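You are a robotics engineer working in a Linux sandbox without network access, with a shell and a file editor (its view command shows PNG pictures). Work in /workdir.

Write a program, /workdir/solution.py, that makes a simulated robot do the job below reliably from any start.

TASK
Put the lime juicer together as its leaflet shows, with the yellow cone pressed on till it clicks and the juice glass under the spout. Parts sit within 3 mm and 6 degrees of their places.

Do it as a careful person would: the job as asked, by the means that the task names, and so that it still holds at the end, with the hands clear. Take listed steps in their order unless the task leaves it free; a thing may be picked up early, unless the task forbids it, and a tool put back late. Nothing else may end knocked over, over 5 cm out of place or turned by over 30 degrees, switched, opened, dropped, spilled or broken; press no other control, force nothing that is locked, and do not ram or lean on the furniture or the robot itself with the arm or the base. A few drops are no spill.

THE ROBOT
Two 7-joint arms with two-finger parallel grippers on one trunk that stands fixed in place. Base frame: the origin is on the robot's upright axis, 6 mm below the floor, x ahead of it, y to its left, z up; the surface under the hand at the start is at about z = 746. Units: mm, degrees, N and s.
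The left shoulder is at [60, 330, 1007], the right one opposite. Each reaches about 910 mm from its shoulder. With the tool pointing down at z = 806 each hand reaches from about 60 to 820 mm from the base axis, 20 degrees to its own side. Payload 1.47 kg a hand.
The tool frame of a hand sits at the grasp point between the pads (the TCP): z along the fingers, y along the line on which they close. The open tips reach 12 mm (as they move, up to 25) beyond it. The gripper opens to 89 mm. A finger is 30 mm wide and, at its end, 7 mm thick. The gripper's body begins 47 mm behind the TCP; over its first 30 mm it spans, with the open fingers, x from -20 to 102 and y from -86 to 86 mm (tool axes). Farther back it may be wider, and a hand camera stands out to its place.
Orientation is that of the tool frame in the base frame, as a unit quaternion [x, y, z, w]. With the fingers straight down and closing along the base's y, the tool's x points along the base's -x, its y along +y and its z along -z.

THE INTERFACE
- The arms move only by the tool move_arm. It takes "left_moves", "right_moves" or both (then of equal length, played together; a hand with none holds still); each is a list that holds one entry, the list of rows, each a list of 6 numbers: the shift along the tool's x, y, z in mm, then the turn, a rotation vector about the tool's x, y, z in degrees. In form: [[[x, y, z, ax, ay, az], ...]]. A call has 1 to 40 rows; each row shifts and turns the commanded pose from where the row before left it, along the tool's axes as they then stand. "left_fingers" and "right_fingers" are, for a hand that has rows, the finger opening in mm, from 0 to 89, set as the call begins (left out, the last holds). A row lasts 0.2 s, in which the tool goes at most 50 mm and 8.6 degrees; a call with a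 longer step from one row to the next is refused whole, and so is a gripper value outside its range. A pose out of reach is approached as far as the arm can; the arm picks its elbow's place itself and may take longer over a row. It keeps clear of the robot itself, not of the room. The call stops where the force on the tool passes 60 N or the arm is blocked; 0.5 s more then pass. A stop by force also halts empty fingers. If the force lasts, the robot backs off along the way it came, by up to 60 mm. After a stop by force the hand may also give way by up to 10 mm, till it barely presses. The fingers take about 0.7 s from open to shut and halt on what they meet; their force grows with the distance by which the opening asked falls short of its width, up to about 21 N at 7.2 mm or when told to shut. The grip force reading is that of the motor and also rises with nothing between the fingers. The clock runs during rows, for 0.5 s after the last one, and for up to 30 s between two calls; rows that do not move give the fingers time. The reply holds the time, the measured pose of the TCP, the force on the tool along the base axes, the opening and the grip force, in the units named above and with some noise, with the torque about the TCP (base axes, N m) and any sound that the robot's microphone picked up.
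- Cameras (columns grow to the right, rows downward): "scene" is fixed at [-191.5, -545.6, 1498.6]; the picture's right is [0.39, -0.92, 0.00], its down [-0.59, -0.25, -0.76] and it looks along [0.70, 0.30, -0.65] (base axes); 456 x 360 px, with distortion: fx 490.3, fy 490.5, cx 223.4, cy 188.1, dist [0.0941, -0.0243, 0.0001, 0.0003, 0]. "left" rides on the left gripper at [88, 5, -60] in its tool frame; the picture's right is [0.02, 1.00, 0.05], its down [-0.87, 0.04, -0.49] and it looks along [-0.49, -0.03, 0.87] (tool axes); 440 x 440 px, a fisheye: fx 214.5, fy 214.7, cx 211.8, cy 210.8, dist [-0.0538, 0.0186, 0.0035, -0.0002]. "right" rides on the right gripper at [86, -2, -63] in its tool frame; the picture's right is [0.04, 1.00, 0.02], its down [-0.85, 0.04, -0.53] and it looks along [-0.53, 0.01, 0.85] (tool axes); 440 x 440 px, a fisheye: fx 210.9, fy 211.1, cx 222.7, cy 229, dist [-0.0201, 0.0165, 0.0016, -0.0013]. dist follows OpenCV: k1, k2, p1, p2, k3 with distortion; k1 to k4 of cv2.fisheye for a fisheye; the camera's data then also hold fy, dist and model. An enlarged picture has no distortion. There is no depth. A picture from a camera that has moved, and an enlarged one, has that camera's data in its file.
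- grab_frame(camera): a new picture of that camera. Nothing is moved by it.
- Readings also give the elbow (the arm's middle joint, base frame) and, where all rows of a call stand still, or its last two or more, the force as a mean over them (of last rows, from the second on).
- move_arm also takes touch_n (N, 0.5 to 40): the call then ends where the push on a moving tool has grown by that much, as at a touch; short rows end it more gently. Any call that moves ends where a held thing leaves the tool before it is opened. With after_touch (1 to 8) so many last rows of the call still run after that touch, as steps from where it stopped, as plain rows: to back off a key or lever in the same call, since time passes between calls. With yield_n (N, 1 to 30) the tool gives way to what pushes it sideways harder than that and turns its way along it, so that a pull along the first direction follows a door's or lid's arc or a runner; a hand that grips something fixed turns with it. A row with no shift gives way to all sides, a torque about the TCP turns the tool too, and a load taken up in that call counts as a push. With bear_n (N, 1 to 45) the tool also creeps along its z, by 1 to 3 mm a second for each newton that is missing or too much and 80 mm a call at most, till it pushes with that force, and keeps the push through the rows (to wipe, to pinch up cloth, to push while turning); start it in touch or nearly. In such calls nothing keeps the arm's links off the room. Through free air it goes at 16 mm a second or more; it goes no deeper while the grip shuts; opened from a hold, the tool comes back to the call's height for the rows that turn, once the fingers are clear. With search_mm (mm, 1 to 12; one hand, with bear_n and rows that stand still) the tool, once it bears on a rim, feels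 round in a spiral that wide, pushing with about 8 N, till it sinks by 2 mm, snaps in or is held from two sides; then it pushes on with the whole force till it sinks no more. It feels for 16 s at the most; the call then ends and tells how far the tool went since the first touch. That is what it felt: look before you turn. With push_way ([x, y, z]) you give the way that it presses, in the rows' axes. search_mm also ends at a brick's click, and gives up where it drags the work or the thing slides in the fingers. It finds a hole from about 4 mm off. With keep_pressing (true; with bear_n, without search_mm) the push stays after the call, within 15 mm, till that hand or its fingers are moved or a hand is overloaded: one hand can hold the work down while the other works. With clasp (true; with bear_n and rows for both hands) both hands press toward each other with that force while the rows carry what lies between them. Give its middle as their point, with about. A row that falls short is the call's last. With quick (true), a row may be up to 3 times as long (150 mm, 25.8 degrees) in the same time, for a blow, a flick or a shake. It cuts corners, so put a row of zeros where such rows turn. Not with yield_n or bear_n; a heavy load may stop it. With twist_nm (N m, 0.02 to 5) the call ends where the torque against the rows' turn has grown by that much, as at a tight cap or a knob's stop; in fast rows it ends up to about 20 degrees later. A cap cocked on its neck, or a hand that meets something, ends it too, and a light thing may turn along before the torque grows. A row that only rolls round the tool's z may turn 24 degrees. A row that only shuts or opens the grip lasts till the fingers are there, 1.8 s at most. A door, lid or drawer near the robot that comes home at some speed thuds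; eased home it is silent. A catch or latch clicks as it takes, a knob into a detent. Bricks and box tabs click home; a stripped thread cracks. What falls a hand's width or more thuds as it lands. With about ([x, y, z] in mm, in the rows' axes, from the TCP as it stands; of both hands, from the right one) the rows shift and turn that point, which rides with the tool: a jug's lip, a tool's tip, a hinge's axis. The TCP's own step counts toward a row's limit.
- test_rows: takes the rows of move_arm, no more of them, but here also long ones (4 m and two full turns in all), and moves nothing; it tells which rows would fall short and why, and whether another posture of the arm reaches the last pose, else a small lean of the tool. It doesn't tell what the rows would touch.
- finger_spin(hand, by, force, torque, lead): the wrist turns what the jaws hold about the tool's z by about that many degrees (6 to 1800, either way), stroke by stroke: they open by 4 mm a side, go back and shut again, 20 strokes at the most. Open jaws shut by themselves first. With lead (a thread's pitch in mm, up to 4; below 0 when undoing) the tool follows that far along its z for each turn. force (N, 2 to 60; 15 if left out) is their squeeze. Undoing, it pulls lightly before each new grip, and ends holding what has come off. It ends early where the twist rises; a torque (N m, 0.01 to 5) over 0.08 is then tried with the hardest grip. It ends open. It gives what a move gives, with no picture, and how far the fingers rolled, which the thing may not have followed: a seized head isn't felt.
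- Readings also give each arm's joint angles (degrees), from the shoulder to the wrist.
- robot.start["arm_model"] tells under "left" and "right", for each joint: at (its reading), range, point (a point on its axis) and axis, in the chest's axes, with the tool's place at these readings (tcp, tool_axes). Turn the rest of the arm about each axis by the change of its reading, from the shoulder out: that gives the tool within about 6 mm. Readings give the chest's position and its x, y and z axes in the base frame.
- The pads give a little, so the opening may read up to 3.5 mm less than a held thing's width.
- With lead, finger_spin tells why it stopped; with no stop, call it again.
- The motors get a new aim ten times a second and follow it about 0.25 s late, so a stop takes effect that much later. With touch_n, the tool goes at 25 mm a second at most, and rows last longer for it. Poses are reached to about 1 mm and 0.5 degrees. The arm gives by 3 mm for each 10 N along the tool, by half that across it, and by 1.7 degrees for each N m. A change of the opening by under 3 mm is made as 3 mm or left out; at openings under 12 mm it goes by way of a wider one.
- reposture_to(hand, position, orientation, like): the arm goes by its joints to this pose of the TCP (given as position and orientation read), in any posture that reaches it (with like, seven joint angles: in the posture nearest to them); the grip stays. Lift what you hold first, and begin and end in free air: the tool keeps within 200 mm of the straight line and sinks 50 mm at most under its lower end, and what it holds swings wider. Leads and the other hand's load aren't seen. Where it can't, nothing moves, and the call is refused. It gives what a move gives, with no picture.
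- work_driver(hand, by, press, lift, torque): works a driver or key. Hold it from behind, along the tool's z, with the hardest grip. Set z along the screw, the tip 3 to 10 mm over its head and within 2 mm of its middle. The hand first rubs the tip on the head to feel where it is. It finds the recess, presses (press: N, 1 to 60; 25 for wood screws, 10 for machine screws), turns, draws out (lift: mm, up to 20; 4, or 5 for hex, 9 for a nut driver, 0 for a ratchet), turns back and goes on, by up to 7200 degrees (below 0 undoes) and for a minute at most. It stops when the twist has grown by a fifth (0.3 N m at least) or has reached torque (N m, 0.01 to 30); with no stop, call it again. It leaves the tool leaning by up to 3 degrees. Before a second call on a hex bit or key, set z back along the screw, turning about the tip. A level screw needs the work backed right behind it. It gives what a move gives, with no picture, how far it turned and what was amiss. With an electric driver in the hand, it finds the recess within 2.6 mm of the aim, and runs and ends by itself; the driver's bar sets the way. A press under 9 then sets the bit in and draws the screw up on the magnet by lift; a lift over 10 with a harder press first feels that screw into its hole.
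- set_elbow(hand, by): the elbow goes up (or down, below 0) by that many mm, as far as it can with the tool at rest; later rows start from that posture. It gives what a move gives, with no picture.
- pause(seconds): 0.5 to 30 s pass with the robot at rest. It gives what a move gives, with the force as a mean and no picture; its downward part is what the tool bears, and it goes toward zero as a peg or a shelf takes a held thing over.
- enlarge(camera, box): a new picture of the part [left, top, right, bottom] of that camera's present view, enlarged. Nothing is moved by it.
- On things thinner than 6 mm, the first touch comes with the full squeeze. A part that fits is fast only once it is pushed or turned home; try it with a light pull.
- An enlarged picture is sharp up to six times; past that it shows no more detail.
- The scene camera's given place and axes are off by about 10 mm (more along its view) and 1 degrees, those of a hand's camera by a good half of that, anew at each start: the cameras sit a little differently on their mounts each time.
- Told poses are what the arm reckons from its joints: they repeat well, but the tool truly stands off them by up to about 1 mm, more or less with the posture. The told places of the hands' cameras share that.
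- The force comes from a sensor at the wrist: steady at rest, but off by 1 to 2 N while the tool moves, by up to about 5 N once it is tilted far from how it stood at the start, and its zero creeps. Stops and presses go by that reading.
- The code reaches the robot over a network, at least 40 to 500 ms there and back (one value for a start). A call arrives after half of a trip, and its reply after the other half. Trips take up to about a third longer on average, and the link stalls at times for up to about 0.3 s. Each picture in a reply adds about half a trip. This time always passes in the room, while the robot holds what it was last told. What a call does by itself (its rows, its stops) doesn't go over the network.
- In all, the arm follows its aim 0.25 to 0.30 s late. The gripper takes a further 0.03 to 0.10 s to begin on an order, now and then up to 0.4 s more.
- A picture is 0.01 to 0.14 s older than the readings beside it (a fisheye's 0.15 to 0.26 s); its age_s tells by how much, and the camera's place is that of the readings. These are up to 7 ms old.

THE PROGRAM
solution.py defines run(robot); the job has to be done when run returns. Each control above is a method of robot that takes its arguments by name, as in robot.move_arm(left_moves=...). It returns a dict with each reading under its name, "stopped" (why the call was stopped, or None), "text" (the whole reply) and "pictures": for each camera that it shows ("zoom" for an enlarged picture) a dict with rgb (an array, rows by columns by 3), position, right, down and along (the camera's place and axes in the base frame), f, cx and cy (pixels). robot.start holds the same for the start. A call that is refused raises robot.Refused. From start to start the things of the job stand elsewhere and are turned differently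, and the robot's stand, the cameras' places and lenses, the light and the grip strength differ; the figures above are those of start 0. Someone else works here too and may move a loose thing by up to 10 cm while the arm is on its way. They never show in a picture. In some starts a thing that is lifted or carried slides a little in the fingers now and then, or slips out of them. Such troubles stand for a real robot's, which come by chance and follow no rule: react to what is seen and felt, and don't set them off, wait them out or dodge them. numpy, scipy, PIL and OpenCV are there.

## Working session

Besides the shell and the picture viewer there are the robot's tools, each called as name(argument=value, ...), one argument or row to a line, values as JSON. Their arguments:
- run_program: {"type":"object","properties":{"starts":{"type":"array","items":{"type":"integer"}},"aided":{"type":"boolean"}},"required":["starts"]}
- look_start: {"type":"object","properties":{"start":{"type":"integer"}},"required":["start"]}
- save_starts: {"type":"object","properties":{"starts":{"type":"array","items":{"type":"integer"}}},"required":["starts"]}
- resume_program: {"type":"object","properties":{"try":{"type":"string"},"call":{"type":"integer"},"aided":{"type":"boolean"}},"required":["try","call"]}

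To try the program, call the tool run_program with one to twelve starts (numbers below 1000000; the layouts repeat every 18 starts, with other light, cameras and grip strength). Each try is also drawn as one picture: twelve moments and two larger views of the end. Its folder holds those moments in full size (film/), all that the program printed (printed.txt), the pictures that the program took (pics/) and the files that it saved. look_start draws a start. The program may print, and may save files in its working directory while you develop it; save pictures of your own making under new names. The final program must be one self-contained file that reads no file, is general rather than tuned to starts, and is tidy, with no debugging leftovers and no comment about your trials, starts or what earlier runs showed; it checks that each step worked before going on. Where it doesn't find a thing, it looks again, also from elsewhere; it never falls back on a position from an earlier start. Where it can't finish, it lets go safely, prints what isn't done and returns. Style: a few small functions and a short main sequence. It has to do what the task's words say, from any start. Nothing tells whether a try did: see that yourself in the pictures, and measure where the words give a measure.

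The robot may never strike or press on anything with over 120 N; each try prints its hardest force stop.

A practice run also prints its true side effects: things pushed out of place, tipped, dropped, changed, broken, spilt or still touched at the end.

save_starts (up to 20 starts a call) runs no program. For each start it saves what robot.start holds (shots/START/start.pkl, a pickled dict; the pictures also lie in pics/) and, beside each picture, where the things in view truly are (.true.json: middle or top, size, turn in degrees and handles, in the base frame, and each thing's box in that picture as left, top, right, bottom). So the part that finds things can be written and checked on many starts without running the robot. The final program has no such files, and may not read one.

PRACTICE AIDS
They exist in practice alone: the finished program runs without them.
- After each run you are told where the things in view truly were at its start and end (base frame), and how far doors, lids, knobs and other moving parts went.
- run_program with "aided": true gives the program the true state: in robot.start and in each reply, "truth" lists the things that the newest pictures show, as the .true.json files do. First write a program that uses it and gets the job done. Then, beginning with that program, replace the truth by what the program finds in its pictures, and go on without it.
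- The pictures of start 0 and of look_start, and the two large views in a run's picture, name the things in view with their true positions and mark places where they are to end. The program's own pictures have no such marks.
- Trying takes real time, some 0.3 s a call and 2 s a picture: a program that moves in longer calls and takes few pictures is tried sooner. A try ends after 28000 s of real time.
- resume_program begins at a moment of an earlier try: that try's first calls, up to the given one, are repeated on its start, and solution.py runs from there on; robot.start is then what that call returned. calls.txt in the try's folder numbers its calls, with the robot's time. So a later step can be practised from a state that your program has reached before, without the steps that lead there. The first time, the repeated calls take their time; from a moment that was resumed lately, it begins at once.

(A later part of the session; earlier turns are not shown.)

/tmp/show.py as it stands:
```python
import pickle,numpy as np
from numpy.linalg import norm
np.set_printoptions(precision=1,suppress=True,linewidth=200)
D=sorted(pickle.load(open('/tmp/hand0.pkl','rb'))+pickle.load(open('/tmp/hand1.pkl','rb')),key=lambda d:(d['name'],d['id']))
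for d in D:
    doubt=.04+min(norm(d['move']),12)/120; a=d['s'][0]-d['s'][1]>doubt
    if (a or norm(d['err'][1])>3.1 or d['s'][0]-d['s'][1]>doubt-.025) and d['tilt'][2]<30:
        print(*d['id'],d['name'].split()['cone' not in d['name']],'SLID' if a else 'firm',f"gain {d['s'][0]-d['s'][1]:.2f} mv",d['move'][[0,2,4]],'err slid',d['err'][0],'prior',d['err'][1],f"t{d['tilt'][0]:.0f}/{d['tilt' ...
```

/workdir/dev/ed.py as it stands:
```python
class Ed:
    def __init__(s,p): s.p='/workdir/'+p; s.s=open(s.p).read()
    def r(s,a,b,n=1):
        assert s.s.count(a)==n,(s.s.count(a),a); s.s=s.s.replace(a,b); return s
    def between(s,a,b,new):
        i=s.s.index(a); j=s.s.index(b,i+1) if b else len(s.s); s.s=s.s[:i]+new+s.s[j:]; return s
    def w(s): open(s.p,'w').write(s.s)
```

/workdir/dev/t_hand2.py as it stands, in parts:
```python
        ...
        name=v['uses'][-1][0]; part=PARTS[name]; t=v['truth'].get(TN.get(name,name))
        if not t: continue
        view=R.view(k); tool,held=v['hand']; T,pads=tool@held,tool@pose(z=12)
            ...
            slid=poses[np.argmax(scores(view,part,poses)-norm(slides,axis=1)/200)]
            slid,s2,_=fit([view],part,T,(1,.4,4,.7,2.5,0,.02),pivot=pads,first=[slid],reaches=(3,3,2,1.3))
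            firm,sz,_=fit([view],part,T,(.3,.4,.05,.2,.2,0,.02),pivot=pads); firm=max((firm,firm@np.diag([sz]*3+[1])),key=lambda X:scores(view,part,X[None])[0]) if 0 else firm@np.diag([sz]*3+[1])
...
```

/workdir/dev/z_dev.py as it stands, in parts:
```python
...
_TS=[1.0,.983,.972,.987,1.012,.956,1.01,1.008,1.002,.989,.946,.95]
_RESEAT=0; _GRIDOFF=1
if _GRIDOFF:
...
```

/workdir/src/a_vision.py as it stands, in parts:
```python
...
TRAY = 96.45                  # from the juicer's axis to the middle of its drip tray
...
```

```bash
cd /workdir; ls runs/035_start8/pics | sed -n 40,75p | paste -sd' '; for d in 034_start273 030_start3 030_start8 035_start8 035_start273 035_start349 034_start102 030_start13 030_start15 030_start16; do echo == $d; awk '/PLAN drip grid/{p=1; pl=$0} p&&/ mv . 3 .* o [0-5][0-9]\./{print substr(pl,1,90); print prev; print; getline; print; p=0} {prev=$0}' runs/$d/log.txt | sed 's/ j \[.*//' | cut -c1-120 | head -8; done
```

```text
073_zoom.png 079_zoom.json 079_zoom.png 083_zoom.json 083_zoom.png 094_zoom.json 094_zoom.png 096_zoom.json 096_zoom.png 098_zoom.json 098_zoom.png 101_zoom.json 101_zoom.png 104_right.json 104_right.png 106_right.json 106_right.png 110_left.json 110_left.png 112_left.json 112_left.png 116_zoom.json 116_zoom.png 118_zoom.json 118_zoom.png 120_zoom.json 120_zoom.png 122_zoom.json 122_zoom.png 126_zoom.json 126_zoom.png 133_zoom.json 133_zoom.png 135_zoom.json 135_zoom.png 141_zoom.json
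== 034_start273
[58 145s] PLAN drip grid right cost 2.1 | psi 134 lean 7 str 372 | psi 99 lean 7 str 371 c
[62 152s]    mv r 7 [435.6, -609.4, 784.8] F [-1.0, 0.2, 0.2] o 66.1
[63 154s]    mv r 3 [435.6, -609.3, 785.0] F [-1.0, 0.0, 0.2] o 49.3
[64 159s]    mv r 21 [509.5, -313.4, 916.3] F [-0.9, 0.0, -0.2] o 49.3
[72 169s] PLAN drip grid right cost 2.4 | psi 100 lean 8 str 376 | psi 99 lean 7 str 372 c
[77 177s] TRUTH MOVED drip cup [510.0, -309.0, 765.0] [522.0, -306.0, 766.0] yaw 78.0 77.0 tilt 2
[77 177s]    mv r 3 [508.7, -305.8, 802.8] F [-7.4, -0.4, 7.1] o 19.3
[77 177s] EVENT ['stopped in row 1 (right hand): the force on the tool passed its limit at 60 N (the readings are from a
== 030_start3
[44 125s] PLAN drip grid right cost 2.2 | psi 135 lean 7 str 372 | psi 99 lean 7 str 372 c
[50 137s]    mv r 7 [436.2, -608.7, 784.7] F [-0.5, -0.4, 0.1] o 66.0
[51 139s]    mv r 3 [436.1, -608.7, 784.8] F [-0.6, -0.3, 0.0] o 49.2
[52 144s]    mv r 21 [512.5, -314.0, 915.8] F [-0.6, -0.6, -0.5] o 49.2
== 030_start8
[65 162s] PLAN drip grid right cost 6.8 | psi -49 lean 14 str 607 | psi 27 lean 14 str 446
[70 175s]    mv r 7 [774.8, -246.1, 774.3] F [-0.3, -0.3, 0.7] o 65.9
[71 177s]    mv r 3 [774.8, -246.1, 774.4] F [-0.4, -0.2, 0.9] o 48.3
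[72 182s]    mv r 22 [544.8, -94.7, 864.9] F [0.1, -0.5, 0.5] o 48.3
== 035_start8
[61 156s] PLAN drip grid right cost 7.2 | psi 138 lean 14 str 602 | psi -142 lean 14 str 4
[67 168s]    mv r 7 [774.4, -247.5, 773.6] F [0.0, -0.3, 0.5] o 66.7
[68 169s]    mv r 3 [776.2, -246.6, 779.7] F [0.4, 0.0, 5.9] o 40.8
[69 170s]    mv r 3 [774.5, -247.4, 775.5] F [-0.1, 0.2, 0.4] o 62.9
[98 259s] PLAN drip grid right cost 6.4 | psi -49 lean 14 str 600 | psi 28 lean 14 str 445
[103 270s]    mv r 7 [768.2, -250.6, 773.6] F [-0.2, -0.2, 0.5] o 65.9
[104 272s]    mv r 3 [768.2, -250.6, 773.7] F [-0.2, -0.1, 0.7] o 48.3
[105 274s]    mv r 3 [768.2, -250.6, 773.7] F [-0.2, 0.0, 0.8] o 48.3
== 035_start273
[45 125s] PLAN drip grid right cost 2.1 | psi 134 lean 7 str 372 | psi 99 lean 7 str 372 c
[49 131s]    mv r 7 [436.2, -609.3, 786.2] F [-1.4, 0.4, 3.6] o 66.4
[50 133s]    mv r 3 [438.2, -611.2, 789.1] F [0.1, -0.2, 7.2] o 41.2
[51 134s]    mv r 3 [435.8, -609.6, 786.2] F [-1.5, -0.4, 1.7] o 63.3
[78 221s] PLAN drip grid right cost 2.8 | psi 131 lean 7 str 381 | psi 99 lean 7 str 372 c
[82 229s]    mv r 7 [461.2, -586.8, 784.7] F [-0.8, -0.2, 0.1] o 66.1
[83 232s]    mv r 3 [461.2, -586.9, 784.1] F [-1.0, 0.1, -0.1] o 49.3
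[84 233s]    mv r 3 [461.2, -587.0, 784.1] F [-0.9, 0.0, -0.3] o 49.3
== 035_start349
[59 137s] PLAN drip grid right cost 3.0 | psi 71 lean 14 str 558 | psi 117 lean 14 str 448
[66 151s]    mv r 7 [646.4, -160.3, 779.7] F [-0.2, 0.3, -0.1] o 66.8
[67 152s]    mv r 3 [646.4, -160.2, 780.0] F [-0.3, 0.3, 0.0] o 50.4
[68 154s]    mv r 3 [646.4, -160.2, 780.0] F [-0.2, 0.4, -0.1] o 50.4
[77 167s] PLAN drip grid left cost 2.9 | psi -128 lean 7 str 396 | psi -114 lean 7 str 402
[85 182s]    mv l 8 [455.1, 45.4, 784.9] F [0.2, 0.3, -0.4] o 74.0
[86 184s]    mv l 3 [455.0, 45.5, 784.9] F [0.3, 0.3, -0.2] o 58.4
[87 185s]    mv l 3 [455.0, 45.5, 784.9] F [0.1, 0.3, -0.4] o 58.4
== 034_start102
[82 185s] PLAN drip grid right cost 1.0 | psi 57 lean 7 str 429 | psi 107 lean 7 str 317 c
[88 195s]    mv r 7 [538.1, -417.8, 772.1] F [0.3, -0.1, 0.1] o 66.5
[89 197s]    mv r 3 [538.1, -417.8, 772.1] F [0.4, 0.0, 0.1] o 47.5
[90 202s]    mv r 23 [409.5, -128.9, 911.7] F [0.8, -0.1, -0.4] o 47.5
[99 213s] PLAN drip grid right cost 1.0 | psi 116 lean 7 str 312 | psi 118 lean 7 str 312 
[103 218s]    mv r 7 [404.3, -126.2, 782.5] F [0.6, -0.4, -0.1] o 66.5
[104 220s]    mv r 3 [405.0, -125.4, 788.0] F [-5.3, -4.9, 16.7] o 39.9
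[105 222s]    mv r 3 [404.6, -126.1, 783.7] F [0.3, -0.3, -0.2] o 62.7
== 030_start13
[64 177s] PLAN drip grid right cost 3.6 | psi 31 lean 0 str 462 | psi 147 lean 0 str 394 c
[68 184s]    mv r 7 [584.9, -446.0, 777.0] F [0.5, 0.1, -0.3] o 66.5
[69 186s]    mv r 3 [584.9, -445.9, 777.0] F [0.5, 0.3, -0.3] o 49.0
[70 193s]    mv r 29 [509.0, -147.4, 921.3] F [0.4, 0.3, -0.7] o 49.0
== 030_start15
[64 157s] PLAN drip grid right cost 1.3 | psi 54 lean 0 str 477 | psi 132 lean 0 str 379 c
[68 164s]    mv r 7 [599.7, -449.8, 773.8] F [0.0, 0.2, 0.2] o 66.0
[69 165s]    mv r 3 [599.5, -449.7, 773.7] F [0.2, 0.1, 0.2] o 46.8
[70 171s]    mv r 25 [490.3, -150.2, 911.9] F [0.3, 0.0, -0.2] o 46.8
== 030_start16
[60 150s] PLAN drip grid right cost 1.0 | psi 85 lean 7 str 481 | psi 126 lean 7 str 387 c
[66 161s]    mv r 7 [606.0, -417.4, 779.7] F [0.0, 0.3, 0.3] o 66.4
[67 163s]    mv r 3 [606.0, -417.5, 779.8] F [0.1, 0.2, 0.4] o 48.3
[68 168s]    mv r 21 [495.2, -119.8, 922.6] F [0.0, 0.3, 0.0] o 48.3
```

```bash
cd /workdir && for p in "drip grid" "drip cup"; do echo $p; for d in runs/02[3-9]_* runs/03[0345]_*; do [ -f $d/log.txt ] && awk -v P="$p" '$0~"PLAN "P{match($0,/lean [0-9]+ str [0-9]+ crowd/); l=substr($0,RSTART+5,2)} $0~"lowered "P{gsub(/[][]/," "); printf "L%d:t%s:%s ", l, $7, $NF}' $d/log.txt; done | tr ' ' '\n' | sort -V | paste -sd' ' | fold -w 200; done
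```

```text
drip grid
L0:t1:2.8 L0:t1:3.2 L0:t1:3.5 L0:t1:3.8 L7:t1:2.3 L7:t1:2.6 L7:t1:2.6 L7:t1:2.6 L7:t1:2.7 L7:t1:2.8 L7:t1:2.9 L7:t1:3.1 L7:t1:3.1 L7:t1:3.2 L7:t1:3.2 L7:t1:3.3 L7:t1:3.3 L7:t1:3.3 L7:t1:3.4 L7:t1:3.4 
L7:t1:3.4 L7:t1:3.4 L7:t1:3.5 L7:t1:3.6 L7:t1:3.6 L7:t1:3.6 L7:t1:3.6 L7:t1:3.7 L7:t1:3.7 L7:t1:3.8 L7:t1:3.9 L7:t1:3.9 L7:t1:4.1 L7:t1:4.4 L7:t1:4.4 L7:t1:4.7 L7:t1:4.7 L7:t1:5.4 L14:t1:2.9 L14:t1:3.
7 L14:t1:3.7 L14:t2:3.9
drip cup
L7:t1:0.2 L7:t1:0.3 L7:t1:0.3 L7:t1:0.4 L7:t1:0.4 L7:t1:-0.1 L7:t1:-0.1 L7:t1:-0.1 L7:t1:-0.2 L7:t1:-0.2 L7:t1:-0.2 L7:t1:-0.3 L7:t1:-0.3 L7:t1:-0.3 L7:t1:-0.4 L7:t1:-0.4 L7:t2:0.1 L7:t4:-0.9 L14:t1:0
. L14:t1:0.1 L14:t1:0.1 L14:t1:0.1 L14:t1:0.1 L14:t1:0.2 L14:t1:0.4 L14:t1:0.4 L14:t1:0.9 L14:t1:1.3 L14:t1:-0. L14:t1:-0. L14:t1:-0. L14:t1:-0.1 L14:t1:-0.1 L14:t1:-0.1 L14:t1:-0.2 L14:t1:-0.2 L14:t1
:-0.2 L14:t1:-0.3 L14:t1:-0.3 L14:t1:-0.3 L14:t1:-1.5 L14:t2:-0. L14:t2:-0.1
```

```bash
cd /workdir && python3 - <<'EOF'
import sys; sys.path[:0]=['/workdir','/workdir/dev']
from ed import Ed
Ed('src/a_vision.py').r("width=50.4, tips=8.5, seat=(TRAY, 9.9), entry=12, drop=5,","width=50.4, tips=6, seat=(TRAY, 9.9), entry=12, drop=6.5,").r("width=58, tips=9, seat=(TRAY, 5.9), entry=7,","width=58, tips=8, seat=(TRAY, 5.9), entry=7, drop=.5,").w()
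EOF
sed -i 's/^_RESEAT=0; _GRIDOFF=1/_RESEAT=0; _GRIDOFF=0/' dev/z_dev.py; ./build.sh; awk -F'[][ ]' '$2>=201 && $2<=224' runs/035_start8/log.txt | sed 's/ j \[.*//' | cut -c1-200
```

```text
[201 442s]  spot juice bowl v55 score 0.80 [655.7 -20.8 850.5] h-155.0 t0.3 ERR [ 1.1 -0.1  0.7] yaw -0.0 truetilt 0
[201 442s]  seated juice bowl [-0.7  1.4 -0. ] t0.3
[201 442s] PLAN pulp sieve right cost -0.0 | psi -18 lean 0 str 582 | psi -38 lean 0 str 581 crowd [0. 0.]
[202 445s]    mv l 3 [653.2, -17.1, 981.5] F [-0.1, -0.5, -0.2] o 39.2
[203 447s]    mv l rep [369.0, 480.4, 1097.4] F [-0.5, -0.3, -0.3] o 39.2
[204 450s]    mv r rep [695.5, -227.0, 981.2] F [-0.3, -0.4, 0.1] o 62.9
[205 453s]    mv r 7 [708.7, -224.1, 830.2] F [-0.2, -0.3, 0.2] o 20.8
[206 453s]  spot pulp sieve v56 score 0.89 [ 718.5 -167.1  740.1] h11.3 t0.0 ERR [ 0.5 -0.1  0.7] yaw 0.0 truetilt 0
[207 454s]    mv r 2 [709.7, -223.1, 805.4] F [0.0, -0.3, 0.1] o 20.8
[208 457s]    mv r 9 [710.0, -223.2, 784.9] F [0.1, -0.2, 0.2] o 20.8
[209 459s]    mv r 3 [710.1, -223.2, 785.1] F [0.1, -0.1, 0.2] o 4.9
[210 460s]    mv r 3 [710.1, -223.2, 785.1] F [0.1, -0.2, 0.3] o 4.9
[211 465s]    mv r 19 [623.8, -71.1, 1004.6] F [-0.2, -0.4, 0.2] o 3.5
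[212 465s]  spot juice bowl v57 score 0.74 [655.3 -20.1 850.5] h-154.8 t0.3 ERR [0.7 0.5 0.7] yaw 0.2 truetilt 0
[213 467s]    mv r 4 [641.3, -75.8, 964.9] F [-0.2, -0.4, -0.1] o 3.5
[214 467s] SLID pulp sieve v58 slid/firm/used [0.82, 0.26, 0.82] change [-1.1  3.5  5.5 -2.1 -5.5  0. ] [650.6 -24.2 912.8] h5.0 t5.7 ERR [ 5.  -4.2  5.3] yaw 0.0 truetilt 10
[215 469s]    mv r 4 [640.7, -72.0, 951.8] F [-0.1, -0.3, 0.0] o 3.5
[216 473s]    mv r 14 [642.0, -73.3, 920.7] F [0.5, -2.6, 1.7] o 4.1
[216 473s]  lowered pulp sieve tries 1 [6.1 1.9 3.2]
[217 474s]    mv r 3 [640.8, -72.4, 921.8] F [-0.2, -0.1, 0.4] o 18.1
[218 476s]    mv r 5 [640.0, -72.8, 961.0] F [-0.3, -0.3, 0.0] o 18.1
[219 476s]  spot pulp sieve v59 score 0.83 [654.5 -19.7 874.7] h5.0 t0.1 ERR [ 0.5 -0.7  1.2] yaw 0.0 truetilt 0
[219 476s]  seated pulp sieve [ 0.4 -0.6 -0. ] t0.1
[219 476s] PLAN yellow cone left cost 0.4 | psi 9 lean 7 str 488 | psi 6 lean 7 str 598 crowd [0. 0.]
[220 478s]    mv r 2 [639.2, -71.5, 989.5] F [-0.2, -0.5, 0.1] o 18.1
[221 481s]    mv r rep [371.0, -519.4, 1097.8] F [-0.2, -0.4, 0.3] o 18.1
[222 483s]    mv l rep [647.6, 247.2, 989.4] F [-0.4, 0.2, -0.5] o 39.2
[223 485s]    mv l 7 [647.0, 247.7, 840.0] F [0.0, 0.1, -0.3] o 55.1
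[224 485s]  spot yellow cone v60 score 0.86 [651.4 247.9 740.2] h11.3 t0.0 ERR [ 0.4 -0.1  0.9] yaw 0.0 truetilt 0
```

```bash
cd /workdir/dev && export OMP_NUM_THREADS=1 && sed -e 's/(1,.4,4,.7,2.5,0,.02)/(1,.4,4,4,2.5,0,float(sys.argv[2]))/' -e 's/if not t: continue/if not t or part is not SIEVE: continue/' t_hand2.py > t_hand3.py && for z in .02 .005; do (python3 t_hand3.py 0 $z & python3 t_hand3.py 1 $z; wait); python3 /tmp/show.py; echo; done
```

```text
26 24 54 sieve SLID gain 0.27 mv [ 0.7  4.4 -1.2] err slid [-0.5 -0.4  0.6] prior [-0.8 -0.  -5.1] t2/2
30 2 64 sieve firm gain 0.03 mv [0.1 3.4 2.3] err slid [ 0.  -0.4 -0.7] prior [-0.8  0.1 -4.7] t2/2
30 16 38 sieve SLID gain 0.28 mv [0.1 4.  1.6] err slid [-0.6  0.1  1.3] prior [-1.2  0.5 -4.8] t3/3
35 8 58 sieve SLID gain 0.58 mv [-0.9  0.  -6.9] err slid [ 5.3  3.  -6.2] prior [  8.8  -1.5 -12.8] t10/10
35 349 40 sieve SLID gain 0.08 mv [-0.2  1.6  2.2] err slid [-0.1  0.  -1.5] prior [-0.6 -0.8 -3.4] t2/2

26 24 54 sieve SLID gain 0.27 mv [ 1.3  3.7 -1.2] err slid [ 0.1  0.  -0.2] prior [-0.8 -0.  -5.1] t2/2
30 2 64 sieve firm gain 0.03 mv [-0.   3.6  2.3] err slid [-0.2 -0.3 -0.5] prior [-0.8  0.1 -4.7] t2/2
30 16 38 sieve SLID gain 0.28 mv [0.2 4.  1.6] err slid [-0.5  0.1  1.3] prior [-1.2  0.5 -4.8] t3/3
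35 8 58 sieve SLID gain 0.59 mv [-4.   2.6 -7.2] err slid [ 2.1  1.6 -2.9] prior [  8.8  -1.5 -12.8] t10/10
35 349 40 sieve SLID gain 0.08 mv [-0.8  2.2  2.2] err slid [-0.6 -0.4 -0.8] prior [-0.6 -0.8 -3.4] t2/2
```

```bash
cd /workdir/dev && export OMP_NUM_THREADS=1 && sed -e 's/(1,.4,4,.7,2.5,0,.02)/(*np.multiply((1,.4,4,.7,2.5),1+(norm(six(inv(pads)@slid@inv(T)@pads))\/6)**3),0,.02)/' t_hand2.py > t_hand3.py && (python3 t_hand3.py 0 & python3 t_hand3.py 1; wait); python3 /tmp/show.py | grep -E "SLID|sieve|cover"
```

```text
29 32 18 cup SLID gain 0.09 mv [-0.1  1.7 -0.3] err slid [0.4 0.8 0.5] prior [ 0.6  0.8 -1.2] t0/0
29 37 18 cup SLID gain 0.28 mv [-0.4 -3.  -1.5] err slid [-0.2 -0.1  1.2] prior [0.5 0.3 4.2] t2/2
23 18 29 grid SLID gain 0.09 mv [ 0.1  1.4 -0.3] err slid [-0.8 -1.2  1.1] prior [-0.8 -1.2 -0.3] t0/0
34 349 35 spindle SLID gain 0.06 mv [-0.6  1.4  0.6] err slid [-0.5  1.1  1.3] prior [ 0.   0.7 -0.1] t1/0
30 13 67 cover firm gain -0.00 mv [-0.3 -1.3 -1.6] err slid [-1.3  2.6  0.3] prior [-0.   3.2  1.6] t2/4
30 3 33 bowl SLID gain 0.15 mv [ 0.9  3.5 -2.1] err slid [-0.8  0.   0.8] prior [-1.6 -0.4 -2.7] t2/2
24 25 46 glass SLID gain 0.06 mv [-0.2  1.8 -0.1] err slid [0.4 1.  1.8] prior [0.6 0.5 0. ] t0/0
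25 28 43 glass SLID gain 0.05 mv [ 0.2  0.9 -0.3] err slid [ 0.6 -0.4 -0. ] prior [ 0.5 -0.1 -1. ] t1/0
25 29 61 glass SLID gain 0.38 mv [ 4.4 11.7 -0.5] err slid [ 1.6  0.3 -1.6] prior [ -2.6   0.7 -13.3] t1/2
29 32 34 glass SLID gain 0.06 mv [ 0.3  1.3 -0.4] err slid [-0.2  1.2 -0.4] prior [-0.3  1.  -1.7] t0/0
29 37 31 glass SLID gain 0.31 mv [-0.4 11.4 -0.2] err slid [-0.4 -0.1  1.7] prior [ 0.1 -0.3 -9.7] t1/0
30 2 56 glass SLID gain 0.08 mv [ 0.1  2.4 -0. ] err slid [ 1.4 -0.3  0.5] prior [ 1.3 -1.2 -1.8] t2/3
26 24 54 sieve SLID gain 0.27 mv [ 1.2  4.1 -1.3] err slid [-0.1 -0.3  0.2] prior [-0.8 -0.  -5.1] t2/2
30 2 64 sieve firm gain 0.03 mv [0.1 3.7 2.3] err slid [-0.  -0.3 -0.6] prior [-0.8  0.1 -4.7] t2/2
30 16 38 sieve SLID gain 0.28 mv [0.1 4.3 1.6] err slid [-0.6  0.2  1.4] prior [-1.2  0.5 -4.8] t3/3
35 8 58 sieve SLID gain 0.59 mv [-6.   7.4 -7.6] err slid [-0.  -0.9  0.8] prior [  8.8  -1.5 -12.8] t10/10
35 349 40 sieve SLID gain 0.08 mv [-0.4  1.8  2.2] err slid [-0.2 -0.1 -1.3] prior [-0.6 -0.8 -3.4] t2/2
23 18 49 yellow SLID gain 0.07 mv [0.1 1.7 1.2] err slid [-0.5 -0.1  0.9] prior [-0.6  0.6 -0.7] t1/0
25 30 132 yellow SLID gain 0.11 mv [-0.4  1.4  1. ] err slid [-0.7 -0.2  2.1] prior [-0.3 -0.7  0.7] t1/0
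33 349 44 yellow SLID gain 0.07 mv [-0.1  1.5  2.1] err slid [-1.   0.6  1.3] prior [-0.8  0.7 -0.2] t2/0
```

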